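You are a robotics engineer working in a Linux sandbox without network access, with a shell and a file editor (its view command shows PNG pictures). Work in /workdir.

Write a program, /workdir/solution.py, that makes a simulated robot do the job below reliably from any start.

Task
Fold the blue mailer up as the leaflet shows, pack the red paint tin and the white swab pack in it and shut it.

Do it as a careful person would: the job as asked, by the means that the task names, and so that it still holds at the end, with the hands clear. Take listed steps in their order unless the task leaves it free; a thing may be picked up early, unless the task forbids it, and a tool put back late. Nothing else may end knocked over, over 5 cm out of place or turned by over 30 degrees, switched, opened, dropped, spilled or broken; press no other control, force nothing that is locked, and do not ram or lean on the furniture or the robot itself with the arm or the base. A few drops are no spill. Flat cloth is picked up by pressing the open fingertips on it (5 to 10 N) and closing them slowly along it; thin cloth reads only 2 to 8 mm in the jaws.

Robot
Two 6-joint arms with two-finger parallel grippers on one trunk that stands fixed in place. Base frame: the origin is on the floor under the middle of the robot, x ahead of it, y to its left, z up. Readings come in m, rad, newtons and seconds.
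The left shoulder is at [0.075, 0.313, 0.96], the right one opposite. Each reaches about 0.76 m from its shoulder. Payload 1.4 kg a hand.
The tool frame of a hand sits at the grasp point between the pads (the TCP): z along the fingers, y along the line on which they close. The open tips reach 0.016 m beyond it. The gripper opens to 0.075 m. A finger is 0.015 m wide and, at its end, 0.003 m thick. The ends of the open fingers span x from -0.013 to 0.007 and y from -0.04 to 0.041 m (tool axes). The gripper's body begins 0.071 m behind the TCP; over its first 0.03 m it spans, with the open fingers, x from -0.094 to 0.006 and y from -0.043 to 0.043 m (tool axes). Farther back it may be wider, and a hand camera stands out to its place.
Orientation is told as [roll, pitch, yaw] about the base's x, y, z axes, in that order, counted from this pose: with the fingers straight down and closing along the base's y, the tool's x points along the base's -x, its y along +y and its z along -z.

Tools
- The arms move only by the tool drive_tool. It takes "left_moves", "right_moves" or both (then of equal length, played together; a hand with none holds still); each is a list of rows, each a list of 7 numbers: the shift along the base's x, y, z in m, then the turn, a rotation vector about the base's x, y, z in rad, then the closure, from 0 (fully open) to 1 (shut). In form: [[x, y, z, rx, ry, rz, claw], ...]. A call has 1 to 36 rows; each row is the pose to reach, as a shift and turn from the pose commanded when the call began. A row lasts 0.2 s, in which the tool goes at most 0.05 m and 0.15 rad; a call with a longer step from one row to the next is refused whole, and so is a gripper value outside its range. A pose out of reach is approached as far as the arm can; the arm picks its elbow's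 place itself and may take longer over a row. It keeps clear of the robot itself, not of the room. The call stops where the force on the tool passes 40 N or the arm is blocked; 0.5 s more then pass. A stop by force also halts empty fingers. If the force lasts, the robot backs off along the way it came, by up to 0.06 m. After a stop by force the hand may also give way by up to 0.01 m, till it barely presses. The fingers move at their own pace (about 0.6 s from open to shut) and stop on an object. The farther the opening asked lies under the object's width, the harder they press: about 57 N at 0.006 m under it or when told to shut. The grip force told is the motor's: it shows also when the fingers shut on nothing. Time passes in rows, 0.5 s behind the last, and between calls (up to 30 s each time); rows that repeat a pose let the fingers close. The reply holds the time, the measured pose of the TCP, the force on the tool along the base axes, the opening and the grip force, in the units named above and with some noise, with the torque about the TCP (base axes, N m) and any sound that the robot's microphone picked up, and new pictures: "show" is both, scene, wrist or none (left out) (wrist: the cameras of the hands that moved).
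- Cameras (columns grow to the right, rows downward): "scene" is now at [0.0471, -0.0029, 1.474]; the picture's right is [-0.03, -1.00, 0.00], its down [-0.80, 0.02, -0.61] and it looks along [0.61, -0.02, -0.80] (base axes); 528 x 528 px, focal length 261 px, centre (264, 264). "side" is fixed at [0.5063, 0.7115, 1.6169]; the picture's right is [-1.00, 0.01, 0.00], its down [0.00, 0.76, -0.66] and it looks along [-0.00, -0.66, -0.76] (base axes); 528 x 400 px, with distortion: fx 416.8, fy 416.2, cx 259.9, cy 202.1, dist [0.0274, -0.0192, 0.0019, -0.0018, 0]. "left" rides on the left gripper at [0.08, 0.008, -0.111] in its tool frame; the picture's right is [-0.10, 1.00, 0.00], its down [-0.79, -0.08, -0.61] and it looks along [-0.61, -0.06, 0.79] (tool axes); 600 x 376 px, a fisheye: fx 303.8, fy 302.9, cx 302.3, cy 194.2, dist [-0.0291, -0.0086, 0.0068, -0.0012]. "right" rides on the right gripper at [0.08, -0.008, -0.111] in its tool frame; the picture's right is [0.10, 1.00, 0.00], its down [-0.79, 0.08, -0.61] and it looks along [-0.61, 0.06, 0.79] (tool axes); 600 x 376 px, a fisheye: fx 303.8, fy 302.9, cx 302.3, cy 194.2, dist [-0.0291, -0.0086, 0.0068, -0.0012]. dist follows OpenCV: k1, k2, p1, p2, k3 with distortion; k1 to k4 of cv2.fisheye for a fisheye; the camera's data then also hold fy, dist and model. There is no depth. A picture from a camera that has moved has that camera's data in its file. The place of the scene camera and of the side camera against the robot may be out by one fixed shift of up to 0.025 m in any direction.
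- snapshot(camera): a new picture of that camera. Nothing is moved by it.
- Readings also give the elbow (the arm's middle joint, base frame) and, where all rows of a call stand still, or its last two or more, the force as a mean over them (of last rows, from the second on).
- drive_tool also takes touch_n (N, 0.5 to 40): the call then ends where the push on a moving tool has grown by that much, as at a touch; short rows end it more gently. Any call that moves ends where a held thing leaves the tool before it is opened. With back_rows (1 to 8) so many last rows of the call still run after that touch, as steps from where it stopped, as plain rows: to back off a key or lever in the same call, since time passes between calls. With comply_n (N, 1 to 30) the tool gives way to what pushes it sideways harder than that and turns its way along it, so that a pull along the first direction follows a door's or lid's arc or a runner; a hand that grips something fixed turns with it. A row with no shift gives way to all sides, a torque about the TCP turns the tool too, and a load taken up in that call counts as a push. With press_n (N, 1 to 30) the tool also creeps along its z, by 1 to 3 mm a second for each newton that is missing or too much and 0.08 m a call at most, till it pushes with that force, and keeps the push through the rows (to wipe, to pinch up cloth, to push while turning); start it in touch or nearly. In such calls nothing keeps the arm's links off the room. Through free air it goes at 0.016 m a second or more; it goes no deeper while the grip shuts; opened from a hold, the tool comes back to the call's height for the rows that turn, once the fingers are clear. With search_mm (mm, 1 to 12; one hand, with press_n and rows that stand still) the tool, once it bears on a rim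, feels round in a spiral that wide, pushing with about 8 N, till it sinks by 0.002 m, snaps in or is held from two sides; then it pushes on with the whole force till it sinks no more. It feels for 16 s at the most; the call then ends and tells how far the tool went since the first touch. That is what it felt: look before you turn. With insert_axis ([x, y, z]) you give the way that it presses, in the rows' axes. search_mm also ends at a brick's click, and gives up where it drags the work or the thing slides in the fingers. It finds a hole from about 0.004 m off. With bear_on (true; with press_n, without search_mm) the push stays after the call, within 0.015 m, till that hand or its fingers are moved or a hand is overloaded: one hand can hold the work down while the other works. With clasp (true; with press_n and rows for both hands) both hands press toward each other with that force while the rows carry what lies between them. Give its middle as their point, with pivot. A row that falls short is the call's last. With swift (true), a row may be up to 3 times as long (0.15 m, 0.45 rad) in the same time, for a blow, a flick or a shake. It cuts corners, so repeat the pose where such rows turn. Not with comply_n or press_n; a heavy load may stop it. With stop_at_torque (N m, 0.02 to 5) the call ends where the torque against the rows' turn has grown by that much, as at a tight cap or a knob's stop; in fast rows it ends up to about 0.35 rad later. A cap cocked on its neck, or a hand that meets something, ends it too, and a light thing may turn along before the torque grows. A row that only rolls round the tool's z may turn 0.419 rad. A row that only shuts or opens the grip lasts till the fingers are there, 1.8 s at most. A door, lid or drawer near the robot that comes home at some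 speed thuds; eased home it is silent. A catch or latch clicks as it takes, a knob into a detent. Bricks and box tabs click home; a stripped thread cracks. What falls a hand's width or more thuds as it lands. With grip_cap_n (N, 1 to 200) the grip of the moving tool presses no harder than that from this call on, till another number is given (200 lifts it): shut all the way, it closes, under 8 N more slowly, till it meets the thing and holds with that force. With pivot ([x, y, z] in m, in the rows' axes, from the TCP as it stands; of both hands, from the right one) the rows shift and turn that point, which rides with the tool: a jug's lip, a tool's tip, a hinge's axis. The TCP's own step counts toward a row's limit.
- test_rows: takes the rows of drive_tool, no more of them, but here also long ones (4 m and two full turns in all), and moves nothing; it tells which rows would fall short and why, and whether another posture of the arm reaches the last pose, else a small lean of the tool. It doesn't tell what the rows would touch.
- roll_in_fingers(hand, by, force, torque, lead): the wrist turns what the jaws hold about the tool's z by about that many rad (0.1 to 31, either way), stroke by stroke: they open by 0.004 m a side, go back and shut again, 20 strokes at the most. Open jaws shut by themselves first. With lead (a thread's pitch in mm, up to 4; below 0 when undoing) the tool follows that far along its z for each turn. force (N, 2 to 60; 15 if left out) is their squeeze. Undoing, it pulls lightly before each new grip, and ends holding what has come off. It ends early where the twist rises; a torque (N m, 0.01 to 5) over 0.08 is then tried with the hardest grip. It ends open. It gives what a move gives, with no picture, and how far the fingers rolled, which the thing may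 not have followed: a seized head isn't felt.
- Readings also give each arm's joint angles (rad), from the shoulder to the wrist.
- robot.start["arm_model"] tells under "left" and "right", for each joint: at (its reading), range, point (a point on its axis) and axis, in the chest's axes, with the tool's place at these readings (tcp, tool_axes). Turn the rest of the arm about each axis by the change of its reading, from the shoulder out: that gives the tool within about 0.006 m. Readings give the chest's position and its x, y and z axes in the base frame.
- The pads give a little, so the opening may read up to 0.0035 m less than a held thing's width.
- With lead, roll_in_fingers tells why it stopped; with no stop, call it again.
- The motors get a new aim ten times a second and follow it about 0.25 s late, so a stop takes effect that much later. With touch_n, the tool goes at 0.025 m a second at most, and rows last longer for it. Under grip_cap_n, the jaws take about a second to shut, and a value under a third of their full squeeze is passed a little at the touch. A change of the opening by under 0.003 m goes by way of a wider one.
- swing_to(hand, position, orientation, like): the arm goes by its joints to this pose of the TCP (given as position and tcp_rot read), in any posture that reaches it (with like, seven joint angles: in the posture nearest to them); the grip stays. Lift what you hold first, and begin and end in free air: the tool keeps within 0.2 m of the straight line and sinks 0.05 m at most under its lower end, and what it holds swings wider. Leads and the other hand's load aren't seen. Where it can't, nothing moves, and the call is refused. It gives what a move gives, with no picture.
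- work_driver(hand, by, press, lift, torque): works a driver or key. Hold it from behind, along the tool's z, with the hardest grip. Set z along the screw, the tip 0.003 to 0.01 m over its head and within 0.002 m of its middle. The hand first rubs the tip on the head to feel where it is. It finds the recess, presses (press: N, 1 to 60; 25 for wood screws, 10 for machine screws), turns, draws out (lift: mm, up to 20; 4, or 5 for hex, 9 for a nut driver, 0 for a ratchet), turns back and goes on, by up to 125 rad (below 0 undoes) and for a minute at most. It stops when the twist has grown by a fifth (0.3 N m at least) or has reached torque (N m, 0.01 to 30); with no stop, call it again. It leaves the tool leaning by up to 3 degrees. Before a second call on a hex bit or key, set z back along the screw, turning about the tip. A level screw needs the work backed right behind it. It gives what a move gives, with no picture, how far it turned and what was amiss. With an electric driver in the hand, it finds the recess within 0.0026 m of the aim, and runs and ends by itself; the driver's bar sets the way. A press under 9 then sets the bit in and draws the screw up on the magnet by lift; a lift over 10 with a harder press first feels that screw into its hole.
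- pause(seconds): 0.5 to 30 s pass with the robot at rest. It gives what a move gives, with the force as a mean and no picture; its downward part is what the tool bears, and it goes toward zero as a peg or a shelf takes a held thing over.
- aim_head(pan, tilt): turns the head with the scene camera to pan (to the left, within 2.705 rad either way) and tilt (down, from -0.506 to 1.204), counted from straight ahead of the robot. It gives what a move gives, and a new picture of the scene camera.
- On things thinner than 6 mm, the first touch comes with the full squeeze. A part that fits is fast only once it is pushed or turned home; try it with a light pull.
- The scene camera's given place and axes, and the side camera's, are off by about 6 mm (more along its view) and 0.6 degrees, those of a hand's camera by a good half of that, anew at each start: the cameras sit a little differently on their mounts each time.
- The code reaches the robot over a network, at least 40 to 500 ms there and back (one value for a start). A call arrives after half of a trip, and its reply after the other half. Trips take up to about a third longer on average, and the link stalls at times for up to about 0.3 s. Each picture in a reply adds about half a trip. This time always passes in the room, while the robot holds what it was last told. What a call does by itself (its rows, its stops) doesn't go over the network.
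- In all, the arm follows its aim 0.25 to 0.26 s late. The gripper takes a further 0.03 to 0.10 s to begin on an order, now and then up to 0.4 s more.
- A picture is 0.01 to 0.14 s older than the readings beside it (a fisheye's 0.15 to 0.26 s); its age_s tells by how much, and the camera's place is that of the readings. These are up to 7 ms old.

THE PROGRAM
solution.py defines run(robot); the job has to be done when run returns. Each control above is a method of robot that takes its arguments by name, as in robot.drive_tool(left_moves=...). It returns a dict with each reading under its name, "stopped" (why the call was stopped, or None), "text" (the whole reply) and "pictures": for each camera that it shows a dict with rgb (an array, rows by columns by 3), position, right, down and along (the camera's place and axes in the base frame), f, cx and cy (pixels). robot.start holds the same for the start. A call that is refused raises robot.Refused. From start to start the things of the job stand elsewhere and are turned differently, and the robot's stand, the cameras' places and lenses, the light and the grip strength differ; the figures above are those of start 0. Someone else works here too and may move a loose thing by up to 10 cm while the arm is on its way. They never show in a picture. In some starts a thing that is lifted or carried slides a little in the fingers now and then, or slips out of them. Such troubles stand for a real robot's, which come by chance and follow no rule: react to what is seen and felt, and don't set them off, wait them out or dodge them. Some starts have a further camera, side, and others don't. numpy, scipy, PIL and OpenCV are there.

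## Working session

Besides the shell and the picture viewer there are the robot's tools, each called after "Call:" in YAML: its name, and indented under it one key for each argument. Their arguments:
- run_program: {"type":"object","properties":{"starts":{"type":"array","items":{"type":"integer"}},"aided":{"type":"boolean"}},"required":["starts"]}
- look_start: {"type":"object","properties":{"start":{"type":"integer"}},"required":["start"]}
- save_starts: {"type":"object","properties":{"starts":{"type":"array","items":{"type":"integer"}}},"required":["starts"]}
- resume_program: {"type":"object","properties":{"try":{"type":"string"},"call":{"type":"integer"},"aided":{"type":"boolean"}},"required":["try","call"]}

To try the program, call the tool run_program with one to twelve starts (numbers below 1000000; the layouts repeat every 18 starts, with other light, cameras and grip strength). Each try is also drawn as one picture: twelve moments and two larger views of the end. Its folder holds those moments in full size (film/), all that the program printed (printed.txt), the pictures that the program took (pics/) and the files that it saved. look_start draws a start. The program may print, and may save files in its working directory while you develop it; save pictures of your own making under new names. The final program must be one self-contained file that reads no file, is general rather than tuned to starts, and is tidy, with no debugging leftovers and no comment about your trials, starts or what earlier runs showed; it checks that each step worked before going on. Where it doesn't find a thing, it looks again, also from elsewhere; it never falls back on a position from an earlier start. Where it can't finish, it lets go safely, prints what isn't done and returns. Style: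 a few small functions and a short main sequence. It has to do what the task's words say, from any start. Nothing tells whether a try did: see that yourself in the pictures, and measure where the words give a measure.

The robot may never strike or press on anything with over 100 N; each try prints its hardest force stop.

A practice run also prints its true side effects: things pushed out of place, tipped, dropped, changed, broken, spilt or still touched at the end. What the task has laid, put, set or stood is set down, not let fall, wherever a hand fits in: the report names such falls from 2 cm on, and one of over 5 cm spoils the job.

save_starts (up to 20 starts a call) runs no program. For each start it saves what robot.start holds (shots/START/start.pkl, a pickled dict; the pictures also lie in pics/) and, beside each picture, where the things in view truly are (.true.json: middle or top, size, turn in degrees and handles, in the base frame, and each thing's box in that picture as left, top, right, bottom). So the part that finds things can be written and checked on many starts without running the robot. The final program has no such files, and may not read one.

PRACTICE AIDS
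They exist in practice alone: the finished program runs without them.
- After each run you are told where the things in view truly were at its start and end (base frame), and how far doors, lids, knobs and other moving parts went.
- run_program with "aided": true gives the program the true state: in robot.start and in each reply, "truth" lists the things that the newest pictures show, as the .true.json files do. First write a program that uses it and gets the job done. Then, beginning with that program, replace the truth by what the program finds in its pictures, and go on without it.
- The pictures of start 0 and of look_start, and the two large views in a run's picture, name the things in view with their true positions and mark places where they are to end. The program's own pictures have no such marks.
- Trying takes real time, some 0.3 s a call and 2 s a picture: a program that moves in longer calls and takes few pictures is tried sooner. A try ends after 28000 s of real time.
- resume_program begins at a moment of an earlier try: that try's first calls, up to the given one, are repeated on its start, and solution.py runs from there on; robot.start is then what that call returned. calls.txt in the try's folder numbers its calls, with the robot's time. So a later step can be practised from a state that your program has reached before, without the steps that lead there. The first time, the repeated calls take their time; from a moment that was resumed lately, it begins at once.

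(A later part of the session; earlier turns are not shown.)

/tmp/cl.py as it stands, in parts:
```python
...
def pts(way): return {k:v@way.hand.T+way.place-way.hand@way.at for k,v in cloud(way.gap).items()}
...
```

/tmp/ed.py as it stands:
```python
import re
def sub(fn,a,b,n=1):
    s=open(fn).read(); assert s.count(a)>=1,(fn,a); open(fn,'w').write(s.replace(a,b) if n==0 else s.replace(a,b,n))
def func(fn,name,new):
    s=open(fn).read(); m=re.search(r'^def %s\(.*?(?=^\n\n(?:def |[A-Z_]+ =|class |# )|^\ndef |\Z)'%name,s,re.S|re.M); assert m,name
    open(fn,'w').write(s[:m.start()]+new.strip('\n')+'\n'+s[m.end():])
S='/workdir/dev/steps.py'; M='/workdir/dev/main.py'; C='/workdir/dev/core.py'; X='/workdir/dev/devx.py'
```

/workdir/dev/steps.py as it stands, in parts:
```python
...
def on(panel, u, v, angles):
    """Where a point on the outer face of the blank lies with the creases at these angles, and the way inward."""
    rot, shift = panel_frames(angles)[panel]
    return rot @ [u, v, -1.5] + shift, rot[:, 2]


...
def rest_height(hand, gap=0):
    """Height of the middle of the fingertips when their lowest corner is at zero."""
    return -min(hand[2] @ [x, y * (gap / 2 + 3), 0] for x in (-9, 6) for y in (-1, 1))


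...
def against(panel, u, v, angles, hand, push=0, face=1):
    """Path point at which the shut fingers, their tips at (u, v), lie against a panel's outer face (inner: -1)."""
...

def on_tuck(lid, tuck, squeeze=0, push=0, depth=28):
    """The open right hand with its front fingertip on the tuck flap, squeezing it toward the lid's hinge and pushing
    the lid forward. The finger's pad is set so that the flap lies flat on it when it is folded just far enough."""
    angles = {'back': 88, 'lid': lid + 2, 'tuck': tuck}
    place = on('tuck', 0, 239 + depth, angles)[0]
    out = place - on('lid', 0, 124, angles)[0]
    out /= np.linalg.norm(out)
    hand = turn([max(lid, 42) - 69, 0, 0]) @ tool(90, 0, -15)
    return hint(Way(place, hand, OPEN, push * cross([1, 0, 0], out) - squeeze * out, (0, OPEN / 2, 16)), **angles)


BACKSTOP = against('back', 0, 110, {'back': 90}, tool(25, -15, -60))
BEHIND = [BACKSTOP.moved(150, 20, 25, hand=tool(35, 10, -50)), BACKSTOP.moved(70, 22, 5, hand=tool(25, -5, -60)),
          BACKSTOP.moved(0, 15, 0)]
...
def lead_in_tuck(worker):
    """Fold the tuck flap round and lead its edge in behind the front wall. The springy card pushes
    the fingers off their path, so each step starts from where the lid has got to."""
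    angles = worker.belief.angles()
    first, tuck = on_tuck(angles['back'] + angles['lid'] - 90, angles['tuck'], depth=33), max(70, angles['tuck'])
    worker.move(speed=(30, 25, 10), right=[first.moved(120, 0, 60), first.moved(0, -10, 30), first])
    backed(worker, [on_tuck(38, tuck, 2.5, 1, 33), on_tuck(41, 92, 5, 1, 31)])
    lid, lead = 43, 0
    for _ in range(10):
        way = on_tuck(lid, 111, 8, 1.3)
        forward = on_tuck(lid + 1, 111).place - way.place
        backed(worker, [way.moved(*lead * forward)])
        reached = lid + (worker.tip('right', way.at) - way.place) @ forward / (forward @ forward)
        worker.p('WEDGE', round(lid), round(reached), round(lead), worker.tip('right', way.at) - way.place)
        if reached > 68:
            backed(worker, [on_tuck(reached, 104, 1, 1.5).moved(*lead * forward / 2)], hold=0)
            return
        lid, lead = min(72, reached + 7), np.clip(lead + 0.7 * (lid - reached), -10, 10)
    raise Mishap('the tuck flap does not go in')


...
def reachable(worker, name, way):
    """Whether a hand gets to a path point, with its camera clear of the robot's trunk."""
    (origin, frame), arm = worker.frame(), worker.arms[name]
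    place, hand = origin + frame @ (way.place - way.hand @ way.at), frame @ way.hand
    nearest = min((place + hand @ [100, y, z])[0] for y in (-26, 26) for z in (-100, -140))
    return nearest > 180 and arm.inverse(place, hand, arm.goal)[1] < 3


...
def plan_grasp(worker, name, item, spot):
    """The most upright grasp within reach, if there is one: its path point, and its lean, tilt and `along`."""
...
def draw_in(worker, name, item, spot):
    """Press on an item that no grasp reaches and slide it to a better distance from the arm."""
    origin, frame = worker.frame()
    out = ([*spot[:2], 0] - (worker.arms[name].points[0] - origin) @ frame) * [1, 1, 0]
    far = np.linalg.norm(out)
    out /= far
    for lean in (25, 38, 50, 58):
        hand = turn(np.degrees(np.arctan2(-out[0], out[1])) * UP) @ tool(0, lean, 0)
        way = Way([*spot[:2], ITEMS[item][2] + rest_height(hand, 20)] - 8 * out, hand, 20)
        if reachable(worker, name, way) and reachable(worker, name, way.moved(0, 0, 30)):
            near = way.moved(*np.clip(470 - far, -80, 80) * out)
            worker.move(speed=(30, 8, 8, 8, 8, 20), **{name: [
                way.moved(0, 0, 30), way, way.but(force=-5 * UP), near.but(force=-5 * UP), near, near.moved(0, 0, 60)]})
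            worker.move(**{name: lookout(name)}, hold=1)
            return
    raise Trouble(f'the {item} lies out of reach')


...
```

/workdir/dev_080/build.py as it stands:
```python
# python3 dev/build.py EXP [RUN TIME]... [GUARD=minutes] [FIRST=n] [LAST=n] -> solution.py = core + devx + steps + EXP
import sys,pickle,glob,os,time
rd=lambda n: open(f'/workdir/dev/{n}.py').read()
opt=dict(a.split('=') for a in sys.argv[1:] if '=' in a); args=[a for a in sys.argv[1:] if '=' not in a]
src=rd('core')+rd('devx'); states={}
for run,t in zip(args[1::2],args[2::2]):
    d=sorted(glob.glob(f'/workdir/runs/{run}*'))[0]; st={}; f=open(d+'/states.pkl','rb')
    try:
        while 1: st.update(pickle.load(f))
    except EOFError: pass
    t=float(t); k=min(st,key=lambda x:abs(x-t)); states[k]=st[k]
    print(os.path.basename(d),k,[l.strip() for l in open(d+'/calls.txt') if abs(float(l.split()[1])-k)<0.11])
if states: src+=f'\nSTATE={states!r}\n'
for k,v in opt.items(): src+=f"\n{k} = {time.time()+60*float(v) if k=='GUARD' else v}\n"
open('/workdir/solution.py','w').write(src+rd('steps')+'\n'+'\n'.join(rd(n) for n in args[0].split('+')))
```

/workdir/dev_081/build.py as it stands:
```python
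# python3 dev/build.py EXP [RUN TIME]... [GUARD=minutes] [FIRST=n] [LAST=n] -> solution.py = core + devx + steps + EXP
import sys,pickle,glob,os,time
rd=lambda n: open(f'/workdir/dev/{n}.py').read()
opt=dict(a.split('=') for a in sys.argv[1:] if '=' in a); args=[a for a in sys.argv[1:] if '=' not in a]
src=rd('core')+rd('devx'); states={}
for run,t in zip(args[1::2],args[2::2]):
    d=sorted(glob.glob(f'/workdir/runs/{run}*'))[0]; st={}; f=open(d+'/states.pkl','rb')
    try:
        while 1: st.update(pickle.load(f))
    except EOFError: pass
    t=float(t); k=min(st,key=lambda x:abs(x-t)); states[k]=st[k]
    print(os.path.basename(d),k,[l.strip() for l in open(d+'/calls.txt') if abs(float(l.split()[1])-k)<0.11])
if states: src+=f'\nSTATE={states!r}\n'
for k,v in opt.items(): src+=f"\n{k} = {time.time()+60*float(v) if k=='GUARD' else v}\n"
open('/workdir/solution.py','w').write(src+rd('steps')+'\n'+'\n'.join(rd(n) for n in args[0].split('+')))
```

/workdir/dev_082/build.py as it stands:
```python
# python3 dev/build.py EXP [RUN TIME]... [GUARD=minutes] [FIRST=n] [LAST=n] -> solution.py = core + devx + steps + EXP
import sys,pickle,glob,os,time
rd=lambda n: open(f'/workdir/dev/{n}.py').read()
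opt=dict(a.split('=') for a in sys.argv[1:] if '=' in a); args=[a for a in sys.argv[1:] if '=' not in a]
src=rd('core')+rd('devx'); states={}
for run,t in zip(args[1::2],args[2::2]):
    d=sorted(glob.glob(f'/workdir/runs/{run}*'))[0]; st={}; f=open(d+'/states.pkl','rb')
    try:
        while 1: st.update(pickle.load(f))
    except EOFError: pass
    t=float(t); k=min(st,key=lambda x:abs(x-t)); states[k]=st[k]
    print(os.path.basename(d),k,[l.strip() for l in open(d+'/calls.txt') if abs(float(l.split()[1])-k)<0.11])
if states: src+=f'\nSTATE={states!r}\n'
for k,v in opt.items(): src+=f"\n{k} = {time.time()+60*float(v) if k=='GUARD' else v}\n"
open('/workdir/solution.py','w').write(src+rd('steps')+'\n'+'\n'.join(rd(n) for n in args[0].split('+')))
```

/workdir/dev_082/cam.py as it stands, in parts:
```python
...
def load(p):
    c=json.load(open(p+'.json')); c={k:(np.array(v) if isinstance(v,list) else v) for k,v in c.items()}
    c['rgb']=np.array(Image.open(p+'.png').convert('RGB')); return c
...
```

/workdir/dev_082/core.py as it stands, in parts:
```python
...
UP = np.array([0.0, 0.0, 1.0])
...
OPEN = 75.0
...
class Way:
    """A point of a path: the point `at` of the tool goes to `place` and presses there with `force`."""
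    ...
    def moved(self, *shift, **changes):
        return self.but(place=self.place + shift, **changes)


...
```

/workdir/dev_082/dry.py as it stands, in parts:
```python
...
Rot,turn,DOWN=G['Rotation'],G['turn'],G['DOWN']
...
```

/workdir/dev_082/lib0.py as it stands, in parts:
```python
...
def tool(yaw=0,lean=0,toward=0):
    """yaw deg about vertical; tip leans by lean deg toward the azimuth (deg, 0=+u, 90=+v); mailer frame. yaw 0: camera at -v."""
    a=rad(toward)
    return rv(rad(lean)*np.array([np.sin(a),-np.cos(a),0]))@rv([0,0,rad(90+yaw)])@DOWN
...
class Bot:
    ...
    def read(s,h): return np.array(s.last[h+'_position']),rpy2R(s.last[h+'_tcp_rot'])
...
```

```bash
cd /workdir; cat > /tmp/e.py <<'E'
exec(open('/tmp/ed.py').read())
sub(S,"push=0, depth=28):","push=0, depth=27):")
sub(S,"place = on('tuck', 0, 239 + depth, angles)[0]\n    out = place - on('lid', 0, 124, angles)[0]","place = on('tuck', 8, 239 + depth, angles)[0]\n    out = place - on('lid', 8, 124, angles)[0]")
sub(S,"turn([max(lid, 42) - 69, 0, 0]) @ tool(90, 0, -15)","turn([max(lid, 47) - 69, 0, 0]) @ tool(90, 0, -32)")
sub(S,"- squeeze * out, (0, OPEN / 2, 16))","- squeeze * out, (6, OPEN / 2, 16))")
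sub(S,"BACKSTOP = against('back', 0, 110, {'back': 90}, tool(25, -15, -60))","BACKSTOP = against('back', 2, 106, {'back': 90}, tool(15, -13, -66))")
sub(S,"BACKSTOP.moved(70, 22, 5, hand=tool(25, -5, -60))","BACKSTOP.moved(70, 22, 8, hand=tool(20, -5, -62))")
sub(S,"first.moved(120, 0, 60), first.moved(0, -10, 30), first]","first.moved(130, -10, 40, hand=tool(85, 0, -30)), first.moved(10, -8, 24), first]")
sub(S,"depth=33), max","depth=32), max")
sub(S,"[on_tuck(38, tuck, 2.5, 1, 33), on_tuck(41, 92, 5, 1, 31)]","[on_tuck(39, tuck, 2.5, 1, 32), on_tuck(44, 94, 5, 1, 30)]")
sub(S,"lid, lead = 43, 0","lid, lead = 47, 0")
E
python3 /tmp/e.py; python3 dev/build.py main; for s in 12 5; do python3 dev/dry.py $s c | awk '/== shut/{f=1} f' | sed -E 's/ ?\[r (tip|finger|body)\/(lid|tuck) -?[0-9]+\]//g' | grep -E '\]$|MISS' | cut -c1-220; done
cat > /tmp/rc.py <<'E'
exec(open('/tmp/cl.py').read().split('for rt in')[0])
class W:
    arms=A
    def frame(s): return np.array([0,0,740.]),turn(-90*UP)
w=W()
for y in (-250,-400,-500):
  for x in range(560,800,20):
    res=[]
    for ang in (0,45,90,135): res.append(plan_grasp(w,'right','swab pack',(-y,x,ang))[1] is not None)
    out=np.array([-y,x,0])-(A['right'].points[0]-w.frame()[0])@w.frame()[1]*[1,1,0]; far=np.linalg.norm(out); out/=far; ok=[]
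    for lean in (25,38,50,58):
        hand=turn(np.degrees(np.arctan2(-out[0],out[1]))*UP)@tool(0,lean,0); way=Way([-y,x,20+rest_height(hand,20)]-8*out,hand,20)
        if reachable(w,'right',way) and reachable(w,'right',way.moved(0,0,30)): ok.append((lean,round(min(v[:,2].min() for k,v in pts(way).items() if k=='cam'))))
    print(y,x,round(far),''.join('x.'[not r] for r in res),ok[:1])
    if not ok: break
E
python3 /tmp/rc.py; python3 - <<'E'
import json,glob
for n in range(18):
    T={}
    for f in glob.glob(f'/workdir/shots/{n}/pics/*.true.json'):
        d=json.load(open(f))
        for t in (d['things'] if isinstance(d,dict) else d): T[t['name']]=t
    print(n,[(round(T[k]['centre'][0],2),round(T[k]['centre'][1],2),T[k]['yaw']) for k in ('red paint tin','white swab pack')],end='; ')
E
```

```text
leg 530 {'r': [18, -16, 211]} {} [r joint2 3]
leg 531 {'r': [8, -8, 187]} {'back': 88, 'lid': 22, 'tuck': 50} [r joint2 -0]
leg 537 {'r': [8, -47, 83], 'l': [-2, 67, 48]} {'back': 90} [r cam/tuck -5] [hands 44]
leg 538 {'r': [8, -48, 75], 'l': [-2, 67, 48]} {'back': 90} [r cam/tuck -10] [hands 43]
leg 539 {'r': [8, -51, 75], 'l': [-2, 67, 48]} {'back': 90} [r cam/tuck -11] [hands 44]
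leg 540 {'r': [0, -27, 94], 'l': [-2, 67, 48]} {'lid': 73, 'back': 90} [r cam/tuck 4]
leg 530 {'r': [18, -16, 211]} {} [r joint3 3]
leg 531 {'r': [8, -8, 187]} {'back': 88, 'lid': 22, 'tuck': 50} [r joint3 4]
leg 537 {'r': [8, -47, 83], 'l': [-2, 67, 48]} {'back': 90} [r cam/tuck -5] [hands 44]
leg 538 {'r': [8, -48, 75], 'l': [-2, 67, 48]} {'back': 90} [r cam/tuck -10] [hands 43]
leg 539 {'r': [8, -51, 75], 'l': [-2, 67, 48]} {'back': 90} [r cam/tuck -11] [hands 44]
leg 540 {'r': [0, -27, 94], 'l': [-2, 67, 48]} {'lid': 73, 'back': 90} [r cam/tuck 4]
-250 560 502 xxxx [(25, 87)]
-250 580 522 xxxx [(25, 87)]
-250 600 542 xxxx [(25, 87)]
-250 620 562 xxxx [(25, 87)]
-250 640 582 xxxx [(25, 87)]
-250 660 602 xxxx [(25, 87)]
-250 680 622 .xxx [(38, 55)]
-250 700 642 .xxx [(38, 55)]
-250 720 662 .xxx [(50, 24)]
-250 740 682 .xxx [(50, 24)]
-250 760 702 ..xx [(50, 24)]
-250 780 722 .... [(58, 3)]
-400 560 510 xxxx [(25, 87)]
-400 580 530 xxxx [(25, 87)]
-400 600 549 xxxx [(25, 87)]
-400 620 569 xxxx [(25, 87)]
-400 640 589 xxxx [(25, 87)]
-400 660 608 xxxx [(38, 55)]
-400 680 628 xxxx [(38, 55)]
-400 700 648 .xxx [(38, 55)]
-400 720 668 .xxx [(50, 24)]
-400 740 687 .xxx [(50, 24)]
-400 760 707 .xx. [(58, 3)]
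-400 780 727 .... [(58, 3)]
-500 560 539 xxxx [(25, 87)]
-500 580 557 xxxx [(25, 87)]
-500 600 576 xxxx [(25, 87)]
-500 620 595 xxxx [(25, 87)]
-500 640 614 xxxx [(38, 55)]
-500 660 632 xxxx [(38, 55)]
-500 680 651 xxxx [(38, 55)]
-500 700 671 .xxx [(50, 24)]
-500 720 690 .xx. [(50, 24)]
-500 740 709 .xx. [(58, 3)]
-500 760 728 .... [(58, 3)]
-500 780 747 .... []
0 [(0.64, 0.34, -39.0), (0.67, -0.35, 31.0)]; 1 [(0.64, 0.21, -156.0), (0.4, -0.4, -31.0)]; 2 [(0.68, 0.33, 3.0), (0.56, -0.3, -104.0)]; 3 [(0.53, 0.41, 172.0), (0.57, -0.28, 108.0)]; 4 [(0.5, 0.19, -19.0), (0.54, -0.48, 26.0)]; 5 [(0.59, 0.19, -26.0), (0.51, -0.47, -49.0)]; 6 [(0.44, 0.38, 3.0), (0.31, -0.24, 136.0)]; 7 [(0.36, 0.31, -61.0), (0.57, -0.32, -64.0)]; 8 [(0.38, 0.38, 141.0), (0.31, -0.28, 136.0)]; 9 [(0.37, 0.34, 151.0), (0.26, -0.28, 14.0)]; 10 [(0.38, 0.31, 156.0), (0.27, -0.33, -10.0)]; 11 [(0.35, 0.33, -66.0), (0.41, -0.36, 127.0)]; 12 [(0.34, 0.25, -107.0), (0.57, -0.42, -169.0)]; 13 [(0.59, 0.31, -91.0), (0.62, -0.37, -122.0)]; 14 [(0.67, 0.2, 139.0), (0.63, -0.44, -149.0)]; 15 [(0.44, 0.27, -134.0), (0.26, -0.41, -158.0)]; 16 [(0.44, 0.13, 76.0), (0.33, -0.42, -56.0)]; 17 [(0.49, 0.29, 42.0), (0.53, -0.42, 75.0)]; 
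```

```bash
cd /workdir; cat > /tmp/e.py <<'E'
exec(open('/tmp/ed.py').read())
sub(S,"for lean in (25, 38, 50, 58):","for lean in (25, 38, 48, 54, 10, -10):")
E
python3 /tmp/e.py; python3 dev/build.py main GUARD=45; python3 dev/dry.py 2 q | tail -5
```

```text
time 544
```

Call:
run_program:
  starts: [6,18,26,31,34,20,21,41,45,46,50,35]
  aided: true

```text
start 6: the program ran to its end; ended at 841 s after 468 calls; force stops 0; side effects: none; picture: runs/083_start6/film.png
truly, at the start (base frame, m): blue mailer middle [0.393, 0.061, 0.741], turned -81.0 degrees; red paint tin middle [0.438, 0.381, 0.749], turned 3.0 degrees; blue mailer inside top [0.397, 0.062, 0.743], turned -81.0 degrees; white swab pack middle [0.311, -0.238, 0.75], turned 136.0 degrees; blue mailer left inner wall middle [0.362, 0.261, 0.741], turned to 0.0 degrees (shut 90.0, open 0.0); blue mailer left wall top middle [0.368, 0.226, 0.741], turned to 0.0 degrees (shut 90.0, open 0.0); blue mailer left front ear middle [0.285, 0.168, 0.741], turned to -0.0 degrees (shut 90.0, open 0.0); blue mailer left outer wall middle [0.373, 0.191, 0.741], turned to -0.0 degrees (shut 90.0, open 0.0); blue mailer right front ear middle [0.322, -0.072, 0.741], turned to -0.0 degrees (shut 90.0, open 0.0); blue mailer front wall middle [0.302, 0.048, 0.741], turned to 0.0 degrees (shut 90.0, open 0.0); blue mailer right outer wall middle [0.412, -0.068, 0.741], turned to -0.0 degrees (shut 90.0, open 0.0); blue mailer left back ear middle [0.464, 0.194, 0.741], turned to 0.0 degrees (shut 90.0, open 0.0); blue mailer right wall top middle [0.418, -0.104, 0.741], turned to 0.0 degrees (shut 90.0, open 0.0); blue mailer right inner wall middle [0.423, -0.139, 0.741], turned to 0.0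 degrees (shut 90.0, open 0.0); blue mailer back wall middle [0.483, 0.075, 0.741], turned to -0.0 degrees (shut 90.0, open 0.0); blue mailer right back ear middle [0.5, -0.045, 0.741], turned to 0.0 degrees (shut 90.0, open 0.0)
truly, at the end (base frame, m): blue mailer middle [0.393, -0.018, 0.741], turned -77.0 degrees; blue mailer left wall top middle [0.371, 0.075, 0.807], turned to 86.5 degrees (shut 90.0, open 0.0); blue mailer left lid wing middle [0.376, 0.068, 0.821], turned to 89.3 degrees (shut 90.0, open 0.0); blue mailer right wall top middle [0.415, -0.111, 0.807], turned to 87.2 degrees (shut 90.0, open 0.0); blue mailer right lid wing middle [0.416, -0.101, 0.821], turned to 91.7 degrees (shut 90.0, open 0.0); blue mailer left outer wall middle [0.37, 0.078, 0.774], turned to 89.5 degrees (shut 90.0, open 0.0); blue mailer right outer wall middle [0.415, -0.114, 0.774], turned to 89.5 degrees (shut 90.0, open 0.0); blue mailer left front ear middle [0.336, 0.066, 0.775], turned to 89.5 degrees (shut 90.0, open 0.0); blue mailer left inner wall middle [0.372, 0.071, 0.775], turned to 92.9 degrees (shut 90.0, open 0.0); blue mailer right inner wall middle [0.414, -0.107, 0.775], turned to 92.1 degrees (shut 90.0, open 0.0); blue mailer right front ear middle [0.38, -0.119, 0.775], turned to 89.6 degrees (shut 90.0, open 0.0); blue mailer lid middle [0.41, -0.014, 0.84], turned to 58.3 degrees (shut 90.0, open 0.0); blue mailer tuck flap middle [0.338, -0.031, 0.878], turned to 28.5 degrees (shut 90.0, open 0.0); blue mailer front wall middle [0.332, -0.032, 0.774], turned to 83.9 degrees (shut 90.0, open 0.0); blue mailer back wall middle [0.453, -0.004, 0.774], turned to 85.4 degrees (shut 90.0, open 0.0); mailer leaflet middle [0.79, 0.052, 0.873],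 turned -87.0 degrees
truly, parts that move: blue mailer left inner wall turns from 90 (shut) to 0 (open) degrees: 0 at the start, 0 to 109.2 on the way, 92.9 at the end; blue mailer left wall top turns from 90 (shut) to 0 (open) degrees: 0 at the start, 0 to 89.2 on the way, 86.5 at the end; blue mailer left front ear turns from 90 (shut) to 0 (open) degrees: -0 at the start, -0 to 162.6 on the way, 89.5 at the end; blue mailer left outer wall turns from 90 (shut) to 0 (open) degrees: -0 at the start, -0.2 to 90.4 on the way, 89.5 at the end; blue mailer right front ear turns from 90 (shut) to 0 (open) degrees: -0 at the start, -0 to 163.5 on the way, 89.6 at the end; blue mailer front wall turns from 90 (shut) to 0 (open) degrees: 0 at the start, -0.2 to 87.8 on the way, 83.9 at the end; blue mailer right outer wall turns from 90 (shut) to 0 (open) degrees: -0 at the start, -0.1 to 90.4 on the way, 89.5 at the end; blue mailer left back ear turns from 90 (shut) to 0 (open) degrees: 0 at the start, -5.4 to 171.9 on the way, 89.5 at the end
Not done: the lid is not shut

start 18: the program ran to its end; ended at 758 s after 467 calls; force stops 0; side effects: none; picture: runs/083_start18/film.png
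truly, at the start (base frame, m): blue mailer middle [0.447, 0.069, 0.741], turned -67.0 degrees; red paint tin middle [0.642, 0.345, 0.749], turned -39.0 degrees; blue mailer inside top [0.451, 0.071, 0.743], turned -67.0 degrees; white swab pack middle [0.668, -0.35, 0.75], turned 31.0 degrees; blue mailer left inner wall middle [0.367, 0.254, 0.741], turned to 0.0 degrees (shut 90.0, open 0.0); blue mailer left wall top middle [0.381, 0.222, 0.741], turned to 0.0 degrees (shut 90.0, open 0.0); blue mailer left outer wall middle [0.395, 0.189, 0.741], turned to -0.0 degrees (shut 90.0, open 0.0); blue mailer left back ear middle [0.482, 0.216, 0.741], turned to 0.0 degrees (shut 90.0, open 0.0); blue mailer right front ear middle [0.413, -0.078, 0.741], turned to -0.0 degrees (shut 90.0, open 0.0); blue mailer left lid wing middle [0.57, 0.243, 0.741], turned to 0.0 degrees (shut 90.0, open 0.0)
truly, at the end (base frame, m): blue mailer middle [0.38, -0.018, 0.741], turned -76.0 degrees; blue mailer left wall top middle [0.357, 0.074, 0.807], turned to 82.1 degrees (shut 90.0, open 0.0); blue mailer right wall top middle [0.403, -0.111, 0.807], turned to 86.9 degrees (shut 90.0, open 0.0); blue mailer left lid wing middle [0.362, 0.068, 0.821], turned to 88.2 degrees (shut 90.0, open 0.0); blue mailer right lid wing middle [0.404, -0.103, 0.821], turned to 88.2 degrees (shut 90.0, open 0.0); blue mailer left outer wall middle [0.356, 0.078, 0.774], turned to 89.6 degrees (shut 90.0, open 0.0); blue mailer right outer wall middle [0.403, -0.114, 0.774], turned to 89.5 degrees (shut 90.0, open 0.0); blue mailer left front ear middle [0.322, 0.066, 0.775], turned to 89.5 degrees (shut 90.0, open 0.0); blue mailer left inner wall middle [0.358, 0.071, 0.775], turned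 to 97.2 degrees (shut 90.0, open 0.0); blue mailer right inner wall middle [0.402, -0.107, 0.775], turned to 92.4 degrees (shut 90.0, open 0.0); blue mailer right front ear middle [0.367, -0.119, 0.775], turned to 89.7 degrees (shut 90.0, open 0.0); blue mailer lid middle [0.397, -0.014, 0.84], turned to 58.6 degrees (shut 90.0, open 0.0); blue mailer tuck flap middle [0.324, -0.032, 0.877], turned to 29.5 degrees (shut 90.0, open 0.0); blue mailer front wall middle [0.319, -0.033, 0.774], turned to 83.7 degrees (shut 90.0, open 0.0); blue mailer back wall middle [0.44, -0.003, 0.774], turned to 85.3 degrees (shut 90.0, open 0.0)
truly, parts that move: blue mailer left inner wall turns from 90 (shut) to 0 (open) degrees: 0 at the start, 0 to 115.6 on the way, 97.2 at the end; blue mailer left wall top turns from 90 (shut) to 0 (open) degrees: 0 at the start, 0 to 85.5 on the way, 82.1 at the end; blue mailer left outer wall turns from 90 (shut) to 0 (open) degrees: -0 at the start, -0.1 to 90.4 on the way, 89.6 at the end; blue mailer left back ear turns from 90 (shut) to 0 (open) degrees: 0 at the start, -4.9 to 171.9 on the way, 89.5 at the end; blue mailer right front ear turns from 90 (shut) to 0 (open) degrees: -0 at the start, -2.4 to 167.2 on the way, 89.7 at the end; blue mailer left lid wing turns from 90 (shut) to 0 (open) degrees: 0 at the start, -0.5 to 166.4 on the way, 88.2 at the end; blue mailer left front ear turns from 90 (shut) to 0 (open) degrees: -0 at the start, -0 to 163.7 on the way, 89.5 at the end; blue mailer front wall turns from 90 (shut) to 0 (open) degrees: 0 at the start, -0.3 to 88.1 on the way, 83.7 at the end
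Not done: the lid is not shut

start 26: the program ran to its end; ended at 749 s after 454 calls; force stops 0; side effects: none; picture: runs/083_start26/film.png
truly, at the start (base frame, m): blue mailer middle [0.309, 0.053, 0.741], turned -67.0 degrees; red paint tin middle [0.378, 0.376, 0.749], turned 141.0 degrees; blue mailer inside top [0.313, 0.054, 0.743], turned -67.0 degrees; white swab pack middle [0.307, -0.279, 0.75], turned 136.0 degrees; blue mailer left back ear middle [0.344, 0.2, 0.741], turned to 0.0 degrees (shut 90.0, open 0.0); blue mailer right outer wall middle [0.361, -0.068, 0.741], turned to -0.0 degrees (shut 90.0, open 0.0); blue mailer right front ear middle [0.274, -0.094, 0.741], turned to -0.0 degrees (shut 90.0, open 0.0); blue mailer right wall top middle [0.375, -0.1, 0.741], turned to 0.0 degrees (shut 90.0, open 0.0); blue mailer right inner wall middle [0.389, -0.133, 0.741], turned to 0.0 degrees (shut 90.0, open 0.0); blue mailer left lid wing middle [0.432, 0.227, 0.741], turned to 0.0 degrees (shut 90.0, open 0.0); blue mailer left outer wall middle [0.257, 0.173, 0.741], turned to -0.0 degrees (shut 90.0, open 0.0); blue mailer left wall top middle [0.243, 0.206, 0.741], turned to 0.0 degrees (shut 90.0, open 0.0); blue mailer back wall middle [0.393, 0.089, 0.741], turned to -0.0 degrees (shut 90.0, open 0.0); blue mailer left inner wall middle [0.229, 0.238, 0.741], turned to 0.0 degrees (shut 90.0, open 0.0); blue mailer right back ear middle [0.44, -0.023, 0.741], turned to 0.0 degrees (shut 90.0, open 0.0); blue mailer lid middle [0.476, 0.125, 0.741], turned to -0.0 degrees (shut 90.0, open 0.0)
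truly, at the end (base frame, m): blue mailer middle [0.397, -0.023, 0.741], turned -82.0 degrees; white swab pack middle [0.399, -0.032, 0.772], turned -83.0 degrees; blue mailer left wall top middle [0.383, 0.071, 0.807], turned to 86.1 degrees (shut 90.0, open 0.0); blue mailer right wall top middle [0.411, -0.117, 0.807], turned to 87.6 degrees (shut 90.0, open 0.0); blue mailer left lid wing middle [0.386, 0.064, 0.821], turned to 88.8 degrees (shut 90.0, open 0.0); blue mailer right lid wing middle [0.411, -0.109, 0.821], turned to 90.4 degrees (shut 90.0, open 0.0); blue mailer left outer wall middle [0.382, 0.074, 0.774], turned to 89.5 degrees (shut 90.0, open 0.0); blue mailer right outer wall middle [0.411, -0.121, 0.774], turned to 89.5 degrees (shut 90.0, open 0.0); blue mailer left front ear middle [0.347, 0.066, 0.775], turned to 89.5 degrees (shut 90.0, open 0.0); blue mailer left inner wall middle [0.383, 0.067, 0.775], turned to 93.2 degrees (shut 90.0, open 0.0); blue mailer right front ear middle [0.375, -0.122, 0.775], turned to 89.6 degrees (shut 90.0, open 0.0); blue mailer right inner wall middle [0.41, -0.113, 0.775], turned to 91.8 degrees (shut 90.0, open 0.0); blue mailer lid middle [0.413, -0.021, 0.84], turned to 57.1 degrees (shut 90.0, open 0.0); blue mailer tuck flap middle [0.339, -0.032, 0.875], turned to 33.5 degrees (shut 90.0, open 0.0); blue mailer front wall middle [0.335, -0.032, 0.774], turned to 83.9 degrees (shut 90.0, open 0.0); mailer leaflet middle [0.739, 0.043, 0.873], turned -90.0 degrees
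truly, parts that move: blue mailer left back ear turns from 90 (shut) to 0 (open) degrees: 0 at the start, -6.2 to 172 on the way, 89.5 at the end; blue mailer right outer wall turns from 90 (shut) to 0 (open) degrees: -0 at the start, -0 to 90.4 on the way, 89.5 at the end; blue mailer right front ear turns from 90 (shut) to 0 (open) degrees: -0 at the start, -0 to 166.8 on the way, 89.6 at the end; blue mailer right wall top turns from 90 (shut) to 0 (open) degrees: 0 at the start, -0.1 to 90.2 on the way, 87.6 at the end; blue mailer right inner wall turns from 90 (shut) to 0 (open) degrees: 0 at the start, -0.1 to 110.5 on the way, 91.8 at the end; blue mailer left lid wing turns from 90 (shut) to 0 (open) degrees: 0 at the start, 0 to 166.6 on the way, 88.8 at the end; blue mailer left outer wall turns from 90 (shut) to 0 (open) degrees: -0 at the start, -0.1 to 90.4 on the way, 89.5 at the end; blue mailer left wall top turns from 90 (shut) to 0 (open) degrees: 0 at the start, 0 to 91.1 on the way, 86.1 at the end
Not done: the lid is not shut

start 31: the program ran to its end; ended at 856 s after 469 calls; force stops 0; side effects: kit box on the floor; picture: runs/083_start31/film.png
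truly, at the start (base frame, m): blue mailer middle [0.439, -0.055, 0.741], turned -84.0 degrees; red paint tin middle [0.586, 0.311, 0.749], turned -91.0 degrees; blue mailer inside top [0.443, -0.055, 0.743], turned -84.0 degrees; white swab pack middle [0.619, -0.37, 0.75], turned -122.0 degrees; blue mailer right inner wall middle [0.459, -0.256, 0.741], turned to 0.0 degrees (shut 90.0, open 0.0); blue mailer right front ear middle [0.361, -0.185, 0.741], turned to -0.0 degrees (shut 90.0, open 0.0); blue mailer right wall top middle [0.455, -0.221, 0.741], turned to 0.0 degrees (shut 90.0, open 0.0); blue mailer left inner wall middle [0.418, 0.146, 0.741], turned to 0.0 degrees (shut 90.0, open 0.0); blue mailer right outer wall middle [0.452, -0.186, 0.741], turned to -0.0 degrees (shut 90.0, open 0.0); blue mailer left wall top middle [0.422, 0.111, 0.741], turned to 0.0 degrees (shut 90.0, open 0.0); measuring jug middle [0.67, 0.65, 0.982], turned 100.0 degrees
truly, at the end (base frame, m): blue mailer middle [0.365, -0.139, 0.001], turned -132.0 degrees
truly, parts that move: blue mailer right inner wall turns from 90 (shut) to 0 (open) degrees: 0 at the start, -0.1 to 109.9 on the way, 91.9 at the end; blue mailer right front ear turns from 90 (shut) to 0 (open) degrees: -0 at the start, -0 to 171.3 on the way, 89.8 at the end; blue mailer right wall top turns from 90 (shut) to 0 (open) degrees: 0 at the start, 0 to 90.3 on the way, 87.5 at the end; blue mailer left inner wall turns from 90 (shut) to 0 (open) degrees: 0 at the start, 0 to 111.7 on the way, 94 at the end; blue mailer right outer wall turns from 90 (shut) to 0 (open) degrees: -0 at the start, -0 to 90.7 on the way, 89.6 at the end; blue mailer left wall top turns from 90 (shut) to 0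 (open) degrees: 0 at the start, 0 to 94.3 on the way, 85.3 at the end; blue mailer left outer wall turns from 90 (shut) to 0 (open) degrees: -0 at the start, -0.1 to 90.4 on the way, 89.6 at the end; blue mailer left front ear turns from 90 (shut) to 0 (open) degrees: -0 at the start, -0 to 164.2 on the way, 89.5 at the end

start 34: the program ran to its end; ended at 220 s after 112 calls; force stops 0; side effects: none; picture: runs/083_start34/film.png
truly, at the start (base frame, m): blue mailer middle [0.321, -0.111, 0.741], turned -84.0 degrees; red paint tin middle [0.44, 0.133, 0.749], turned 76.0 degrees; blue mailer inside top [0.325, -0.11, 0.743], turned -84.0 degrees; white swab pack middle [0.331, -0.417, 0.75], turned -56.0 degrees; blue mailer left outer wall middle [0.307, 0.019, 0.741], turned to -0.0 degrees (shut 90.0, open 0.0); blue mailer left front ear middle [0.219, 0.0, 0.741], turned to -0.0 degrees (shut 90.0, open 0.0); blue mailer left wall top middle [0.304, 0.055, 0.741], turned to 0.0 degrees (shut 90.0, open 0.0); blue mailer left inner wall middle [0.3, 0.09, 0.741], turned to 0.0 degrees (shut 90.0, open 0.0); blue mailer left back ear middle [0.398, 0.019, 0.741], turned to 0.0 degrees (shut 90.0, open 0.0); blue mailer front wall middle [0.231, -0.12, 0.741], turned to 0.0 degrees (shut 90.0, open 0.0); blue mailer back wall middle [0.412, -0.101, 0.741], turned to -0.0 degrees (shut 90.0, open 0.0); blue mailer right front ear middle [0.244, -0.241, 0.741], turned to -0.0 degrees (shut 90.0, open 0.0); blue mailer right wall top middle [0.339, -0.277, 0.741], turned to 0.0 degrees (shut 90.0, open 0.0); blue mailer right outer wall middle [0.335, -0.241, 0.741], turned to -0.0 degrees (shut 90.0, open 0.0); blue mailer right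 inner wall middle [0.343, -0.312, 0.741], turned to 0.0 degrees (shut 90.0, open 0.0); blue mailer left lid wing middle [0.491, 0.019, 0.741], turned to 0.0 degrees (shut 90.0, open 0.0)
truly, at the end (base frame, m): blue mailer middle [0.305, -0.124, 0.742], turned -83.0 degrees; red paint tin middle [0.435, 0.213, 0.749], turned 1.0 degrees; blue mailer inside top [0.309, -0.123, 0.743], turned -83.0 degrees; white swab pack middle [0.438, -0.417, 0.75], turned -1.0 degrees; blue mailer left inner wall middle [0.282, 0.077, 0.742], turned to 0.0 degrees (shut 90.0, open 0.0); blue mailer right inner wall middle [0.329, -0.324, 0.742], turned to 0.0 degrees (shut 90.0, open 0.0); blue mailer left wall top middle [0.286, 0.042, 0.742], turned to 1.2 degrees (shut 90.0, open 0.0); blue mailer right wall top middle [0.324, -0.289, 0.742], turned to 0.0 degrees (shut 90.0, open 0.0); blue mailer left outer wall middle [0.29, 0.007, 0.742], turned to -0.0 degrees (shut 90.0, open 0.0); blue mailer right outer wall middle [0.32, -0.254, 0.742], turned to 0.0 degrees (shut 90.0, open 0.0); blue mailer left back ear middle [0.376, 0.007, 0.758], turned to 0.1 degrees (shut 90.0, open 0.0); blue mailer right back ear middle [0.404, -0.234, 0.758], turned to 1.0 degrees (shut 90.0, open 0.0); blue mailer left front ear middle [0.201, -0.014, 0.742], turned to 0.4 degrees (shut 90.0, open 0.0); blue mailer right front ear middle [0.23, -0.254, 0.742], turned to 0.0 degrees (shut 90.0, open 0.0); blue mailer right lid wing middle [0.472, -0.211, 0.818], turned to 35.6 degrees (shut 90.0, open 0.0); blue mailer left lid wing middle [0.455, 0.006, 0.807], turned to 0.1 degrees (shut 90.0, open 0.0)
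truly, parts that move: blue mailer left outer wall turns from 90 (shut) to 0 (open) degrees: -0 at the start, -0.1 to 0.4 on the way, -0 at the end; blue mailer left front ear turns from 90 (shut) to 0 (open) degrees: -0 at the start, -0 to 0.4 on the way, 0.4 at the end; blue mailer left wall top turns from 90 (shut) to 0 (open) degrees: 0 at the start, 0 to 1.2 on the way, 1.2 at the end; blue mailer left inner wall turns from 90 (shut) to 0 (open) degrees: 0 at the start, 0 to 0 on the way, 0 at the end; blue mailer left back ear turns from 90 (shut) to 0 (open) degrees: 0 at the start, 0 to 0.1 on the way, 0.1 at the end; blue mailer front wall turns from 90 (shut) to 0 (open) degrees: 0 at the start, 0 to 0 on the way, 0 at the end; blue mailer back wall turns from 90 (shut) to 0 (open) degrees: -0 at the start, -0 to 82.7 on the way, 31.7 at the end; blue mailer right front ear turns from 90 (shut) to 0 (open) degrees: -0 at the start, -0 to -0 on the way, 0 at the end
Not done: the back wall is not raised

start 20: the program ran to its end; ended at 638 s after 378 calls; force stops 1, the hardest at 40 N; side effects: kit box on the floor; picture: runs/083_start20/film.png
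truly, at the start (base frame, m): blue mailer middle [0.433, 0.067, 0.741], turned -72.0 degrees; red paint tin middle [0.683, 0.327, 0.749], turned 3.0 degrees; blue mailer inside top [0.437, 0.068, 0.743], turned -72.0 degrees; white swab pack middle [0.563, -0.296, 0.75], turned -104.0 degrees; blue mailer left inner wall middle [0.37, 0.259, 0.741], turned to 0.0 degrees (shut 90.0, open 0.0); blue mailer left wall top middle [0.381, 0.226, 0.741], turned to 0.0 degrees (shut 90.0, open 0.0); blue mailer left outer wall middle [0.392, 0.192, 0.741], turned to -0.0 degrees (shut 90.0, open 0.0); blue mailer left front ear middle [0.31, 0.155, 0.741], turned to -0.0 degrees (shut 90.0, open 0.0); blue mailer left back ear middle [0.481, 0.21, 0.741], turned to 0.0 degrees (shut 90.0, open 0.0)
truly, at the end (base frame, m): blue mailer middle [0.382, -0.03, 0.001], turned -97.0 degrees
truly, parts that move: blue mailer left inner wall turns from 90 (shut) to 0 (open) degrees: 0 at the start, 0 to 110.8 on the way, 93.3 at the end; blue mailer left wall top turns from 90 (shut) to 0 (open) degrees: 0 at the start, 0 to 94.4 on the way, 86.1 at the end; blue mailer left outer wall turns from 90 (shut) to 0 (open) degrees: -0 at the start, -0.1 to 90.4 on the way, 89.5 at the end; blue mailer left front ear turns from 90 (shut) to 0 (open) degrees: -0 at the start, -0 to 165.7 on the way, 89.5 at the end; blue mailer left back ear turns from 90 (shut) to 0 (open) degrees: 0 at the start, -5.2 to 172 on the way, 89.5 at the end; blue mailer right front ear turns from 90 (shut) to 0 (open) degrees: -0 at the start, -1.8 to 170.8 on the way, 89.5 at the end; blue mailer right inner wall turns from 90 (shut) to 0 (open) degrees: 0 at the start, 0 to 111.2 on the way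, 91.6 at the end; blue mailer right wall top turns from 90 (shut) to 0 (open) degrees: 0 at the start, 0 to 91 on the way, 87.7 at the end

start 21: the program ran to its end; ended at 735 s after 361 calls; force stops 0; side effects: none; picture: runs/083_start21/film.png
truly, at the start (base frame, m): blue mailer middle [0.437, 0.057, 0.741], turned -86.0 degrees; red paint tin middle [0.528, 0.406, 0.749], turned 172.0 degrees; blue mailer inside top [0.441, 0.057, 0.743], turned -86.0 degrees; white swab pack middle [0.572, -0.282, 0.75], turned 108.0 degrees; blue mailer left inner wall middle [0.422, 0.258, 0.741], turned to 0.0 degrees (shut 90.0, open 0.0); blue mailer right inner wall middle [0.452, -0.145, 0.741], turned to 0.0 degrees (shut 90.0, open 0.0); blue mailer left wall top middle [0.424, 0.223, 0.741], turned to 0.0 degrees (shut 90.0, open 0.0); blue mailer left front ear middle [0.338, 0.171, 0.741], turned to -0.0 degrees (shut 90.0, open 0.0); blue mailer right wall top middle [0.449, -0.11, 0.741], turned to 0.0 degrees (shut 90.0, open 0.0); blue mailer left outer wall middle [0.427, 0.187, 0.741], turned to -0.0 degrees (shut 90.0, open 0.0)
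truly, at the end (base frame, m): blue mailer middle [0.382, -0.001, 0.741], turned -94.0 degrees; red paint tin middle [0.384, 0.004, 0.752], turned 86.0 degrees; white swab pack middle [0.386, -0.007, 0.772], turned -94.0 degrees; blue mailer left wall top middle [0.389, 0.094, 0.807], turned to 86.6 degrees (shut 90.0, open 0.0); blue mailer left lid wing middle [0.396, 0.085, 0.831], turned to 91.7 degrees (shut 90.0, open 0.0); blue mailer left outer wall middle [0.389, 0.098, 0.774], turned to 89.5 degrees (shut 90.0, open 0.0); blue mailer left inner wall middle [0.388, 0.091, 0.775], turned to 92.8 degrees (shut 90.0, open 0.0); blue mailer left front ear middle [0.353, 0.097, 0.775], turned to 89.5 degrees (shut 90.0, open 0.0); blue mailer right lid wing middle [0.384, -0.087, 0.831], turned to 91.4 degrees (shut 90.0, open 0.0); blue mailer right wall top middle [0.376, -0.096, 0.807], turned to 87.9 degrees (shut 90.0, open 0.0); blue mailer right outer wall middle [0.375, -0.099, 0.774], turned to 89.5 degrees (shut 90.0, open 0.0); blue mailer right inner wall middle [0.376, -0.092, 0.775], turned to 91.4 degrees (shut 90.0, open 0.0); blue mailer right front ear middle [0.34, -0.093, 0.775], turned to 89.5 degrees (shut 90.0, open 0.0); blue mailer lid middle [0.407, -0.002, 0.847], turned to 50.5 degrees (shut 90.0, open 0.0); blue mailer tuck flap middle [0.344, 0.002, 0.871], turned to 81.8 degrees (shut 90.0, open 0.0); blue mailer front wall middle [0.32, 0.004, 0.774], turned to 84.0 degrees (shut 90.0, open 0.0)
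truly, parts that move: blue mailer left inner wall turns from 90 (shut) to 0 (open) degrees: 0 at the start, 0 to 109 on the way, 92.8 at the end; blue mailer right inner wall turns from 90 (shut) to 0 (open) degrees: 0 at the start, 0 to 111.1 on the way, 91.4 at the end; blue mailer left wall top turns from 90 (shut) to 0 (open) degrees: 0 at the start, 0 to 89.2 on the way, 86.6 at the end; blue mailer left front ear turns from 90 (shut) to 0 (open) degrees: -0 at the start, -0 to 159.2 on the way, 89.5 at the end; blue mailer right wall top turns from 90 (shut) to 0 (open) degrees: 0 at the start, 0 to 90 on the way, 87.9 at the end; blue mailer left outer wall turns from 90 (shut) to 0 (open) degrees: -0 at the start, -0.1 to 90.5 on the way, 89.5 at the end; blue mailer right front ear turns from 90 (shut) to 0 (open) degrees: -0 at the start, -0 to 166.9 on the way, 89.5 at the end; blue mailer left back ear turns from 90 (shut) to 0 (open) degrees: 0 at the start, -5.4 to 172 on the way, 89.5 at the end

start 41: the program ran to its end; ended at 565 s after 340 calls; force stops 0; side effects: none; picture: runs/083_start41/film.png
truly, at the start (base frame, m): blue mailer middle [0.426, -0.192, 0.741], turned -102.0 degrees; red paint tin middle [0.59, 0.192, 0.749], turned -26.0 degrees; blue mailer inside top [0.43, -0.193, 0.743], turned -102.0 degrees; white swab pack middle [0.512, -0.47, 0.75], turned -49.0 degrees; blue mailer right inner wall middle [0.383, -0.39, 0.741], turned to 0.0 degrees (shut 90.0, open 0.0); blue mailer right wall top middle [0.391, -0.355, 0.741], turned to 0.0 degrees (shut 90.0, open 0.0); blue mailer right front ear middle [0.312, -0.291, 0.741], turned to -0.0 degrees (shut 90.0, open 0.0); blue mailer right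 outer wall middle [0.398, -0.32, 0.741], turned to -0.0 degrees (shut 90.0, open 0.0); measuring jug middle [0.67, 0.55, 0.982], turned 100.0 degrees; sponge middle [0.55, 0.71, 0.926]; blue mailer right back ear middle [0.488, -0.33, 0.741], turned to 0.0 degrees (shut 90.0, open 0.0); top sink unit drawer middle [0.597, 0.681, 0.787], slid to 0.0 (shut 0.0, open 0.475)
truly, at the end (base frame, m): blue mailer left wall top middle [0.383, 0.023, 0.807], turned to 87.3 degrees (shut 90.0, open 0.0); blue mailer left outer wall middle [0.383, 0.026, 0.774], turned to 89.5 degrees (shut 90.0, open 0.0); blue mailer left front ear middle [0.347, 0.025, 0.775], turned to 89.5 degrees (shut 90.0, open 0.0); blue mailer left inner wall middle [0.383, 0.019, 0.775], turned to 92.1 degrees (shut 90.0, open 0.0); blue mailer right wall top middle [0.37, -0.167, 0.807], turned to 86.9 degrees (shut 90.0, open 0.0); blue mailer right outer wall middle [0.37, -0.171, 0.774], turned to 89.5 degrees (shut 90.0, open 0.0); blue mailer right lid wing middle [0.379, -0.16, 0.78], turned to 90.1 degrees (shut 90.0, open 0.0); blue mailer right inner wall middle [0.371, -0.164, 0.775], turned to 92.5 degrees (shut 90.0, open 0.0); blue mailer right front ear middle [0.334, -0.165, 0.775], turned to 89.5 degrees (shut 90.0, open 0.0); blue mailer lid middle [0.384, -0.073, 0.804], turned to 97.3 degrees (shut 90.0, open 0.0); blue mailer tuck flap middle [0.324, -0.069, 0.773], turned to 81.5 degrees (shut 90.0, open 0.0); blue mailer front wall middle [0.314, -0.068, 0.774], turned to 83.9 degrees (shut 90.0, open 0.0); blue mailer back wall middle [0.438, -0.077, 0.774], turned to 85.0 degrees (shut 90.0, open 0.0)
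truly, parts that move: blue mailer right inner wall turns from 90 (shut) to 0 (open) degrees: 0 at the start, -0.1 to 110.4 on the way, 92.5 at the end; blue mailer right wall top turns from 90 (shut) to 0 (open) degrees: 0 at the start, -0.1 to 90 on the way, 86.9 at the end; blue mailer right front ear turns from 90 (shut) to 0 (open) degrees: -0 at the start, -1.4 to 168.6 on the way, 89.5 at the end; blue mailer right outer wall turns from 90 (shut) to 0 (open) degrees: -0 at the start, -0 to 90.5 on the way, 89.5 at the end; blue mailer right back ear turns from 90 (shut) to 0 (open) degrees: 0 at the start, -4.7 to 171.7 on the way, 89.5 at the end; top sink unit drawer slides from 0 (shut) to 475 (open) mm: 0 at the start, 0 to 0 on the way, 0 at the end; blue mailer left inner wall turns from 90 (shut) to 0 (open) degrees: 0 at the start, 0 to 110.7 on the way, 92.1 at the end; blue mailer left front ear turns from 90 (shut) to 0 (open) degrees: -0 at the start, -1.8 to 159.9 on the way, 89.5 at the end

start 45: the program ran to its end; ended at 284 s after 144 calls; force stops 2, the hardest at 52 N; side effects: none; picture: runs/083_start45/film.png
truly, at the start (base frame, m): blue mailer middle [0.291, 0.026, 0.741], turned -127.0 degrees; red paint tin middle [0.37, 0.338, 0.749], turned 151.0 degrees; blue mailer inside top [0.294, 0.023, 0.743], turned -127.0 degrees; white swab pack middle [0.255, -0.275, 0.75], turned 14.0 degrees; blue mailer right back ear middle [0.289, -0.126, 0.741], turned to 0.0 degrees (shut 90.0, open 0.0); blue mailer left front ear middle [0.292, 0.177, 0.741], turned to -0.0 degrees (shut 90.0, open 0.0); blue mailer left wall top middle [0.391, 0.158, 0.741], turned to 0.0 degrees (shut 90.0, open 0.0); blue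 mailer left inner wall middle [0.413, 0.187, 0.741], turned to 0.0 degrees (shut 90.0, open 0.0); blue mailer back wall middle [0.364, -0.03, 0.741], turned to -0.0 degrees (shut 90.0, open 0.0); blue mailer left outer wall middle [0.37, 0.13, 0.741], turned to -0.0 degrees (shut 90.0, open 0.0); blue mailer right lid wing middle [0.368, -0.173, 0.741], turned to 0.0 degrees (shut 90.0, open 0.0); blue mailer right outer wall middle [0.211, -0.079, 0.741], turned to -0.0 degrees (shut 90.0, open 0.0); blue mailer lid middle [0.435, -0.084, 0.741], turned to -0.0 degrees (shut 90.0, open 0.0); blue mailer right wall top middle [0.19, -0.107, 0.741], turned to 0.0 degrees (shut 90.0, open 0.0); blue mailer right inner wall middle [0.168, -0.135, 0.741], turned to 0.0 degrees (shut 90.0, open 0.0); blue mailer left back ear middle [0.436, 0.068, 0.741], turned to 0.0 degrees (shut 90.0, open 0.0)
truly, at the end (base frame, m): blue mailer middle [0.332, 0.007, 0.766], turned -97.0 degrees; red paint tin middle [0.422, 0.313, 0.749], turned 180.0 degrees; blue mailer inside top [0.337, 0.007, 0.765], turned -97.0 degrees; white swab pack middle [0.433, -0.314, 0.75], turned 1.0 degrees; blue mailer left inner wall middle [0.357, 0.208, 0.767], turned to 0.0 degrees (shut 90.0, open 0.0); blue mailer right inner wall middle [0.308, -0.193, 0.766], turned to 0.1 degrees (shut 90.0, open 0.0); blue mailer left wall top middle [0.353, 0.173, 0.766], turned to 0.9 degrees (shut 90.0, open 0.0); blue mailer right wall top middle [0.312, -0.158, 0.766], turned to 0.1 degrees (shut 90.0, open 0.0); blue mailer right front ear middle [0.255, -0.105, 0.819], turned to 0.0 degrees (shut 90.0, open 0.0); blue mailer left front ear middle [0.285, 0.135, 0.819], turned to 1.0 degrees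 (shut 90.0, open 0.0); blue mailer right outer wall middle [0.317, -0.123, 0.766], turned to 0.4 degrees (shut 90.0, open 0.0); blue mailer left outer wall middle [0.348, 0.137, 0.766], turned to 0.7 degrees (shut 90.0, open 0.0); blue mailer left back ear middle [0.432, 0.117, 0.742], turned to 0.2 degrees (shut 90.0, open 0.0); blue mailer right back ear middle [0.402, -0.123, 0.742], turned to 0.4 degrees (shut 90.0, open 0.0); blue mailer front wall middle [0.269, 0.015, 0.82], turned to 49.5 degrees (shut 90.0, open 0.0); blue mailer right lid wing middle [0.495, -0.122, 0.752], turned to 25.2 degrees (shut 90.0, open 0.0)
truly, parts that move: blue mailer right back ear turns from 90 (shut) to 0 (open) degrees: 0 at the start, -6.7 to 0.4 on the way, 0.4 at the end; blue mailer left front ear turns from 90 (shut) to 0 (open) degrees: -0 at the start, -0 to 3.9 on the way, 1 at the end; blue mailer left wall top turns from 90 (shut) to 0 (open) degrees: 0 at the start, 0 to 1.8 on the way, 0.9 at the end; blue mailer left inner wall turns from 90 (shut) to 0 (open) degrees: 0 at the start, 0 to 0 on the way, 0 at the end; blue mailer back wall turns from 90 (shut) to 0 (open) degrees: -0 at the start, -0 to 140.7 on the way, 23.9 at the end; blue mailer left outer wall turns from 90 (shut) to 0 (open) degrees: -0 at the start, -0.1 to 2.9 on the way, 0.7 at the end; blue mailer right lid wing turns from 90 (shut) to 0 (open) degrees: 0 at the start, 0 to 55.1 on the way, 25.2 at the end; blue mailer right outer wall turns from 90 (shut) to 0 (open) degrees: -0 at the start, -0 to 0.6 on the way, 0.4 at the end
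Not done: the right ears are not folded in

start 46: the program ran to its end; ended at 320 s after 166 calls; force stops 0; side effects: none; picture: runs/083_start46/film.png
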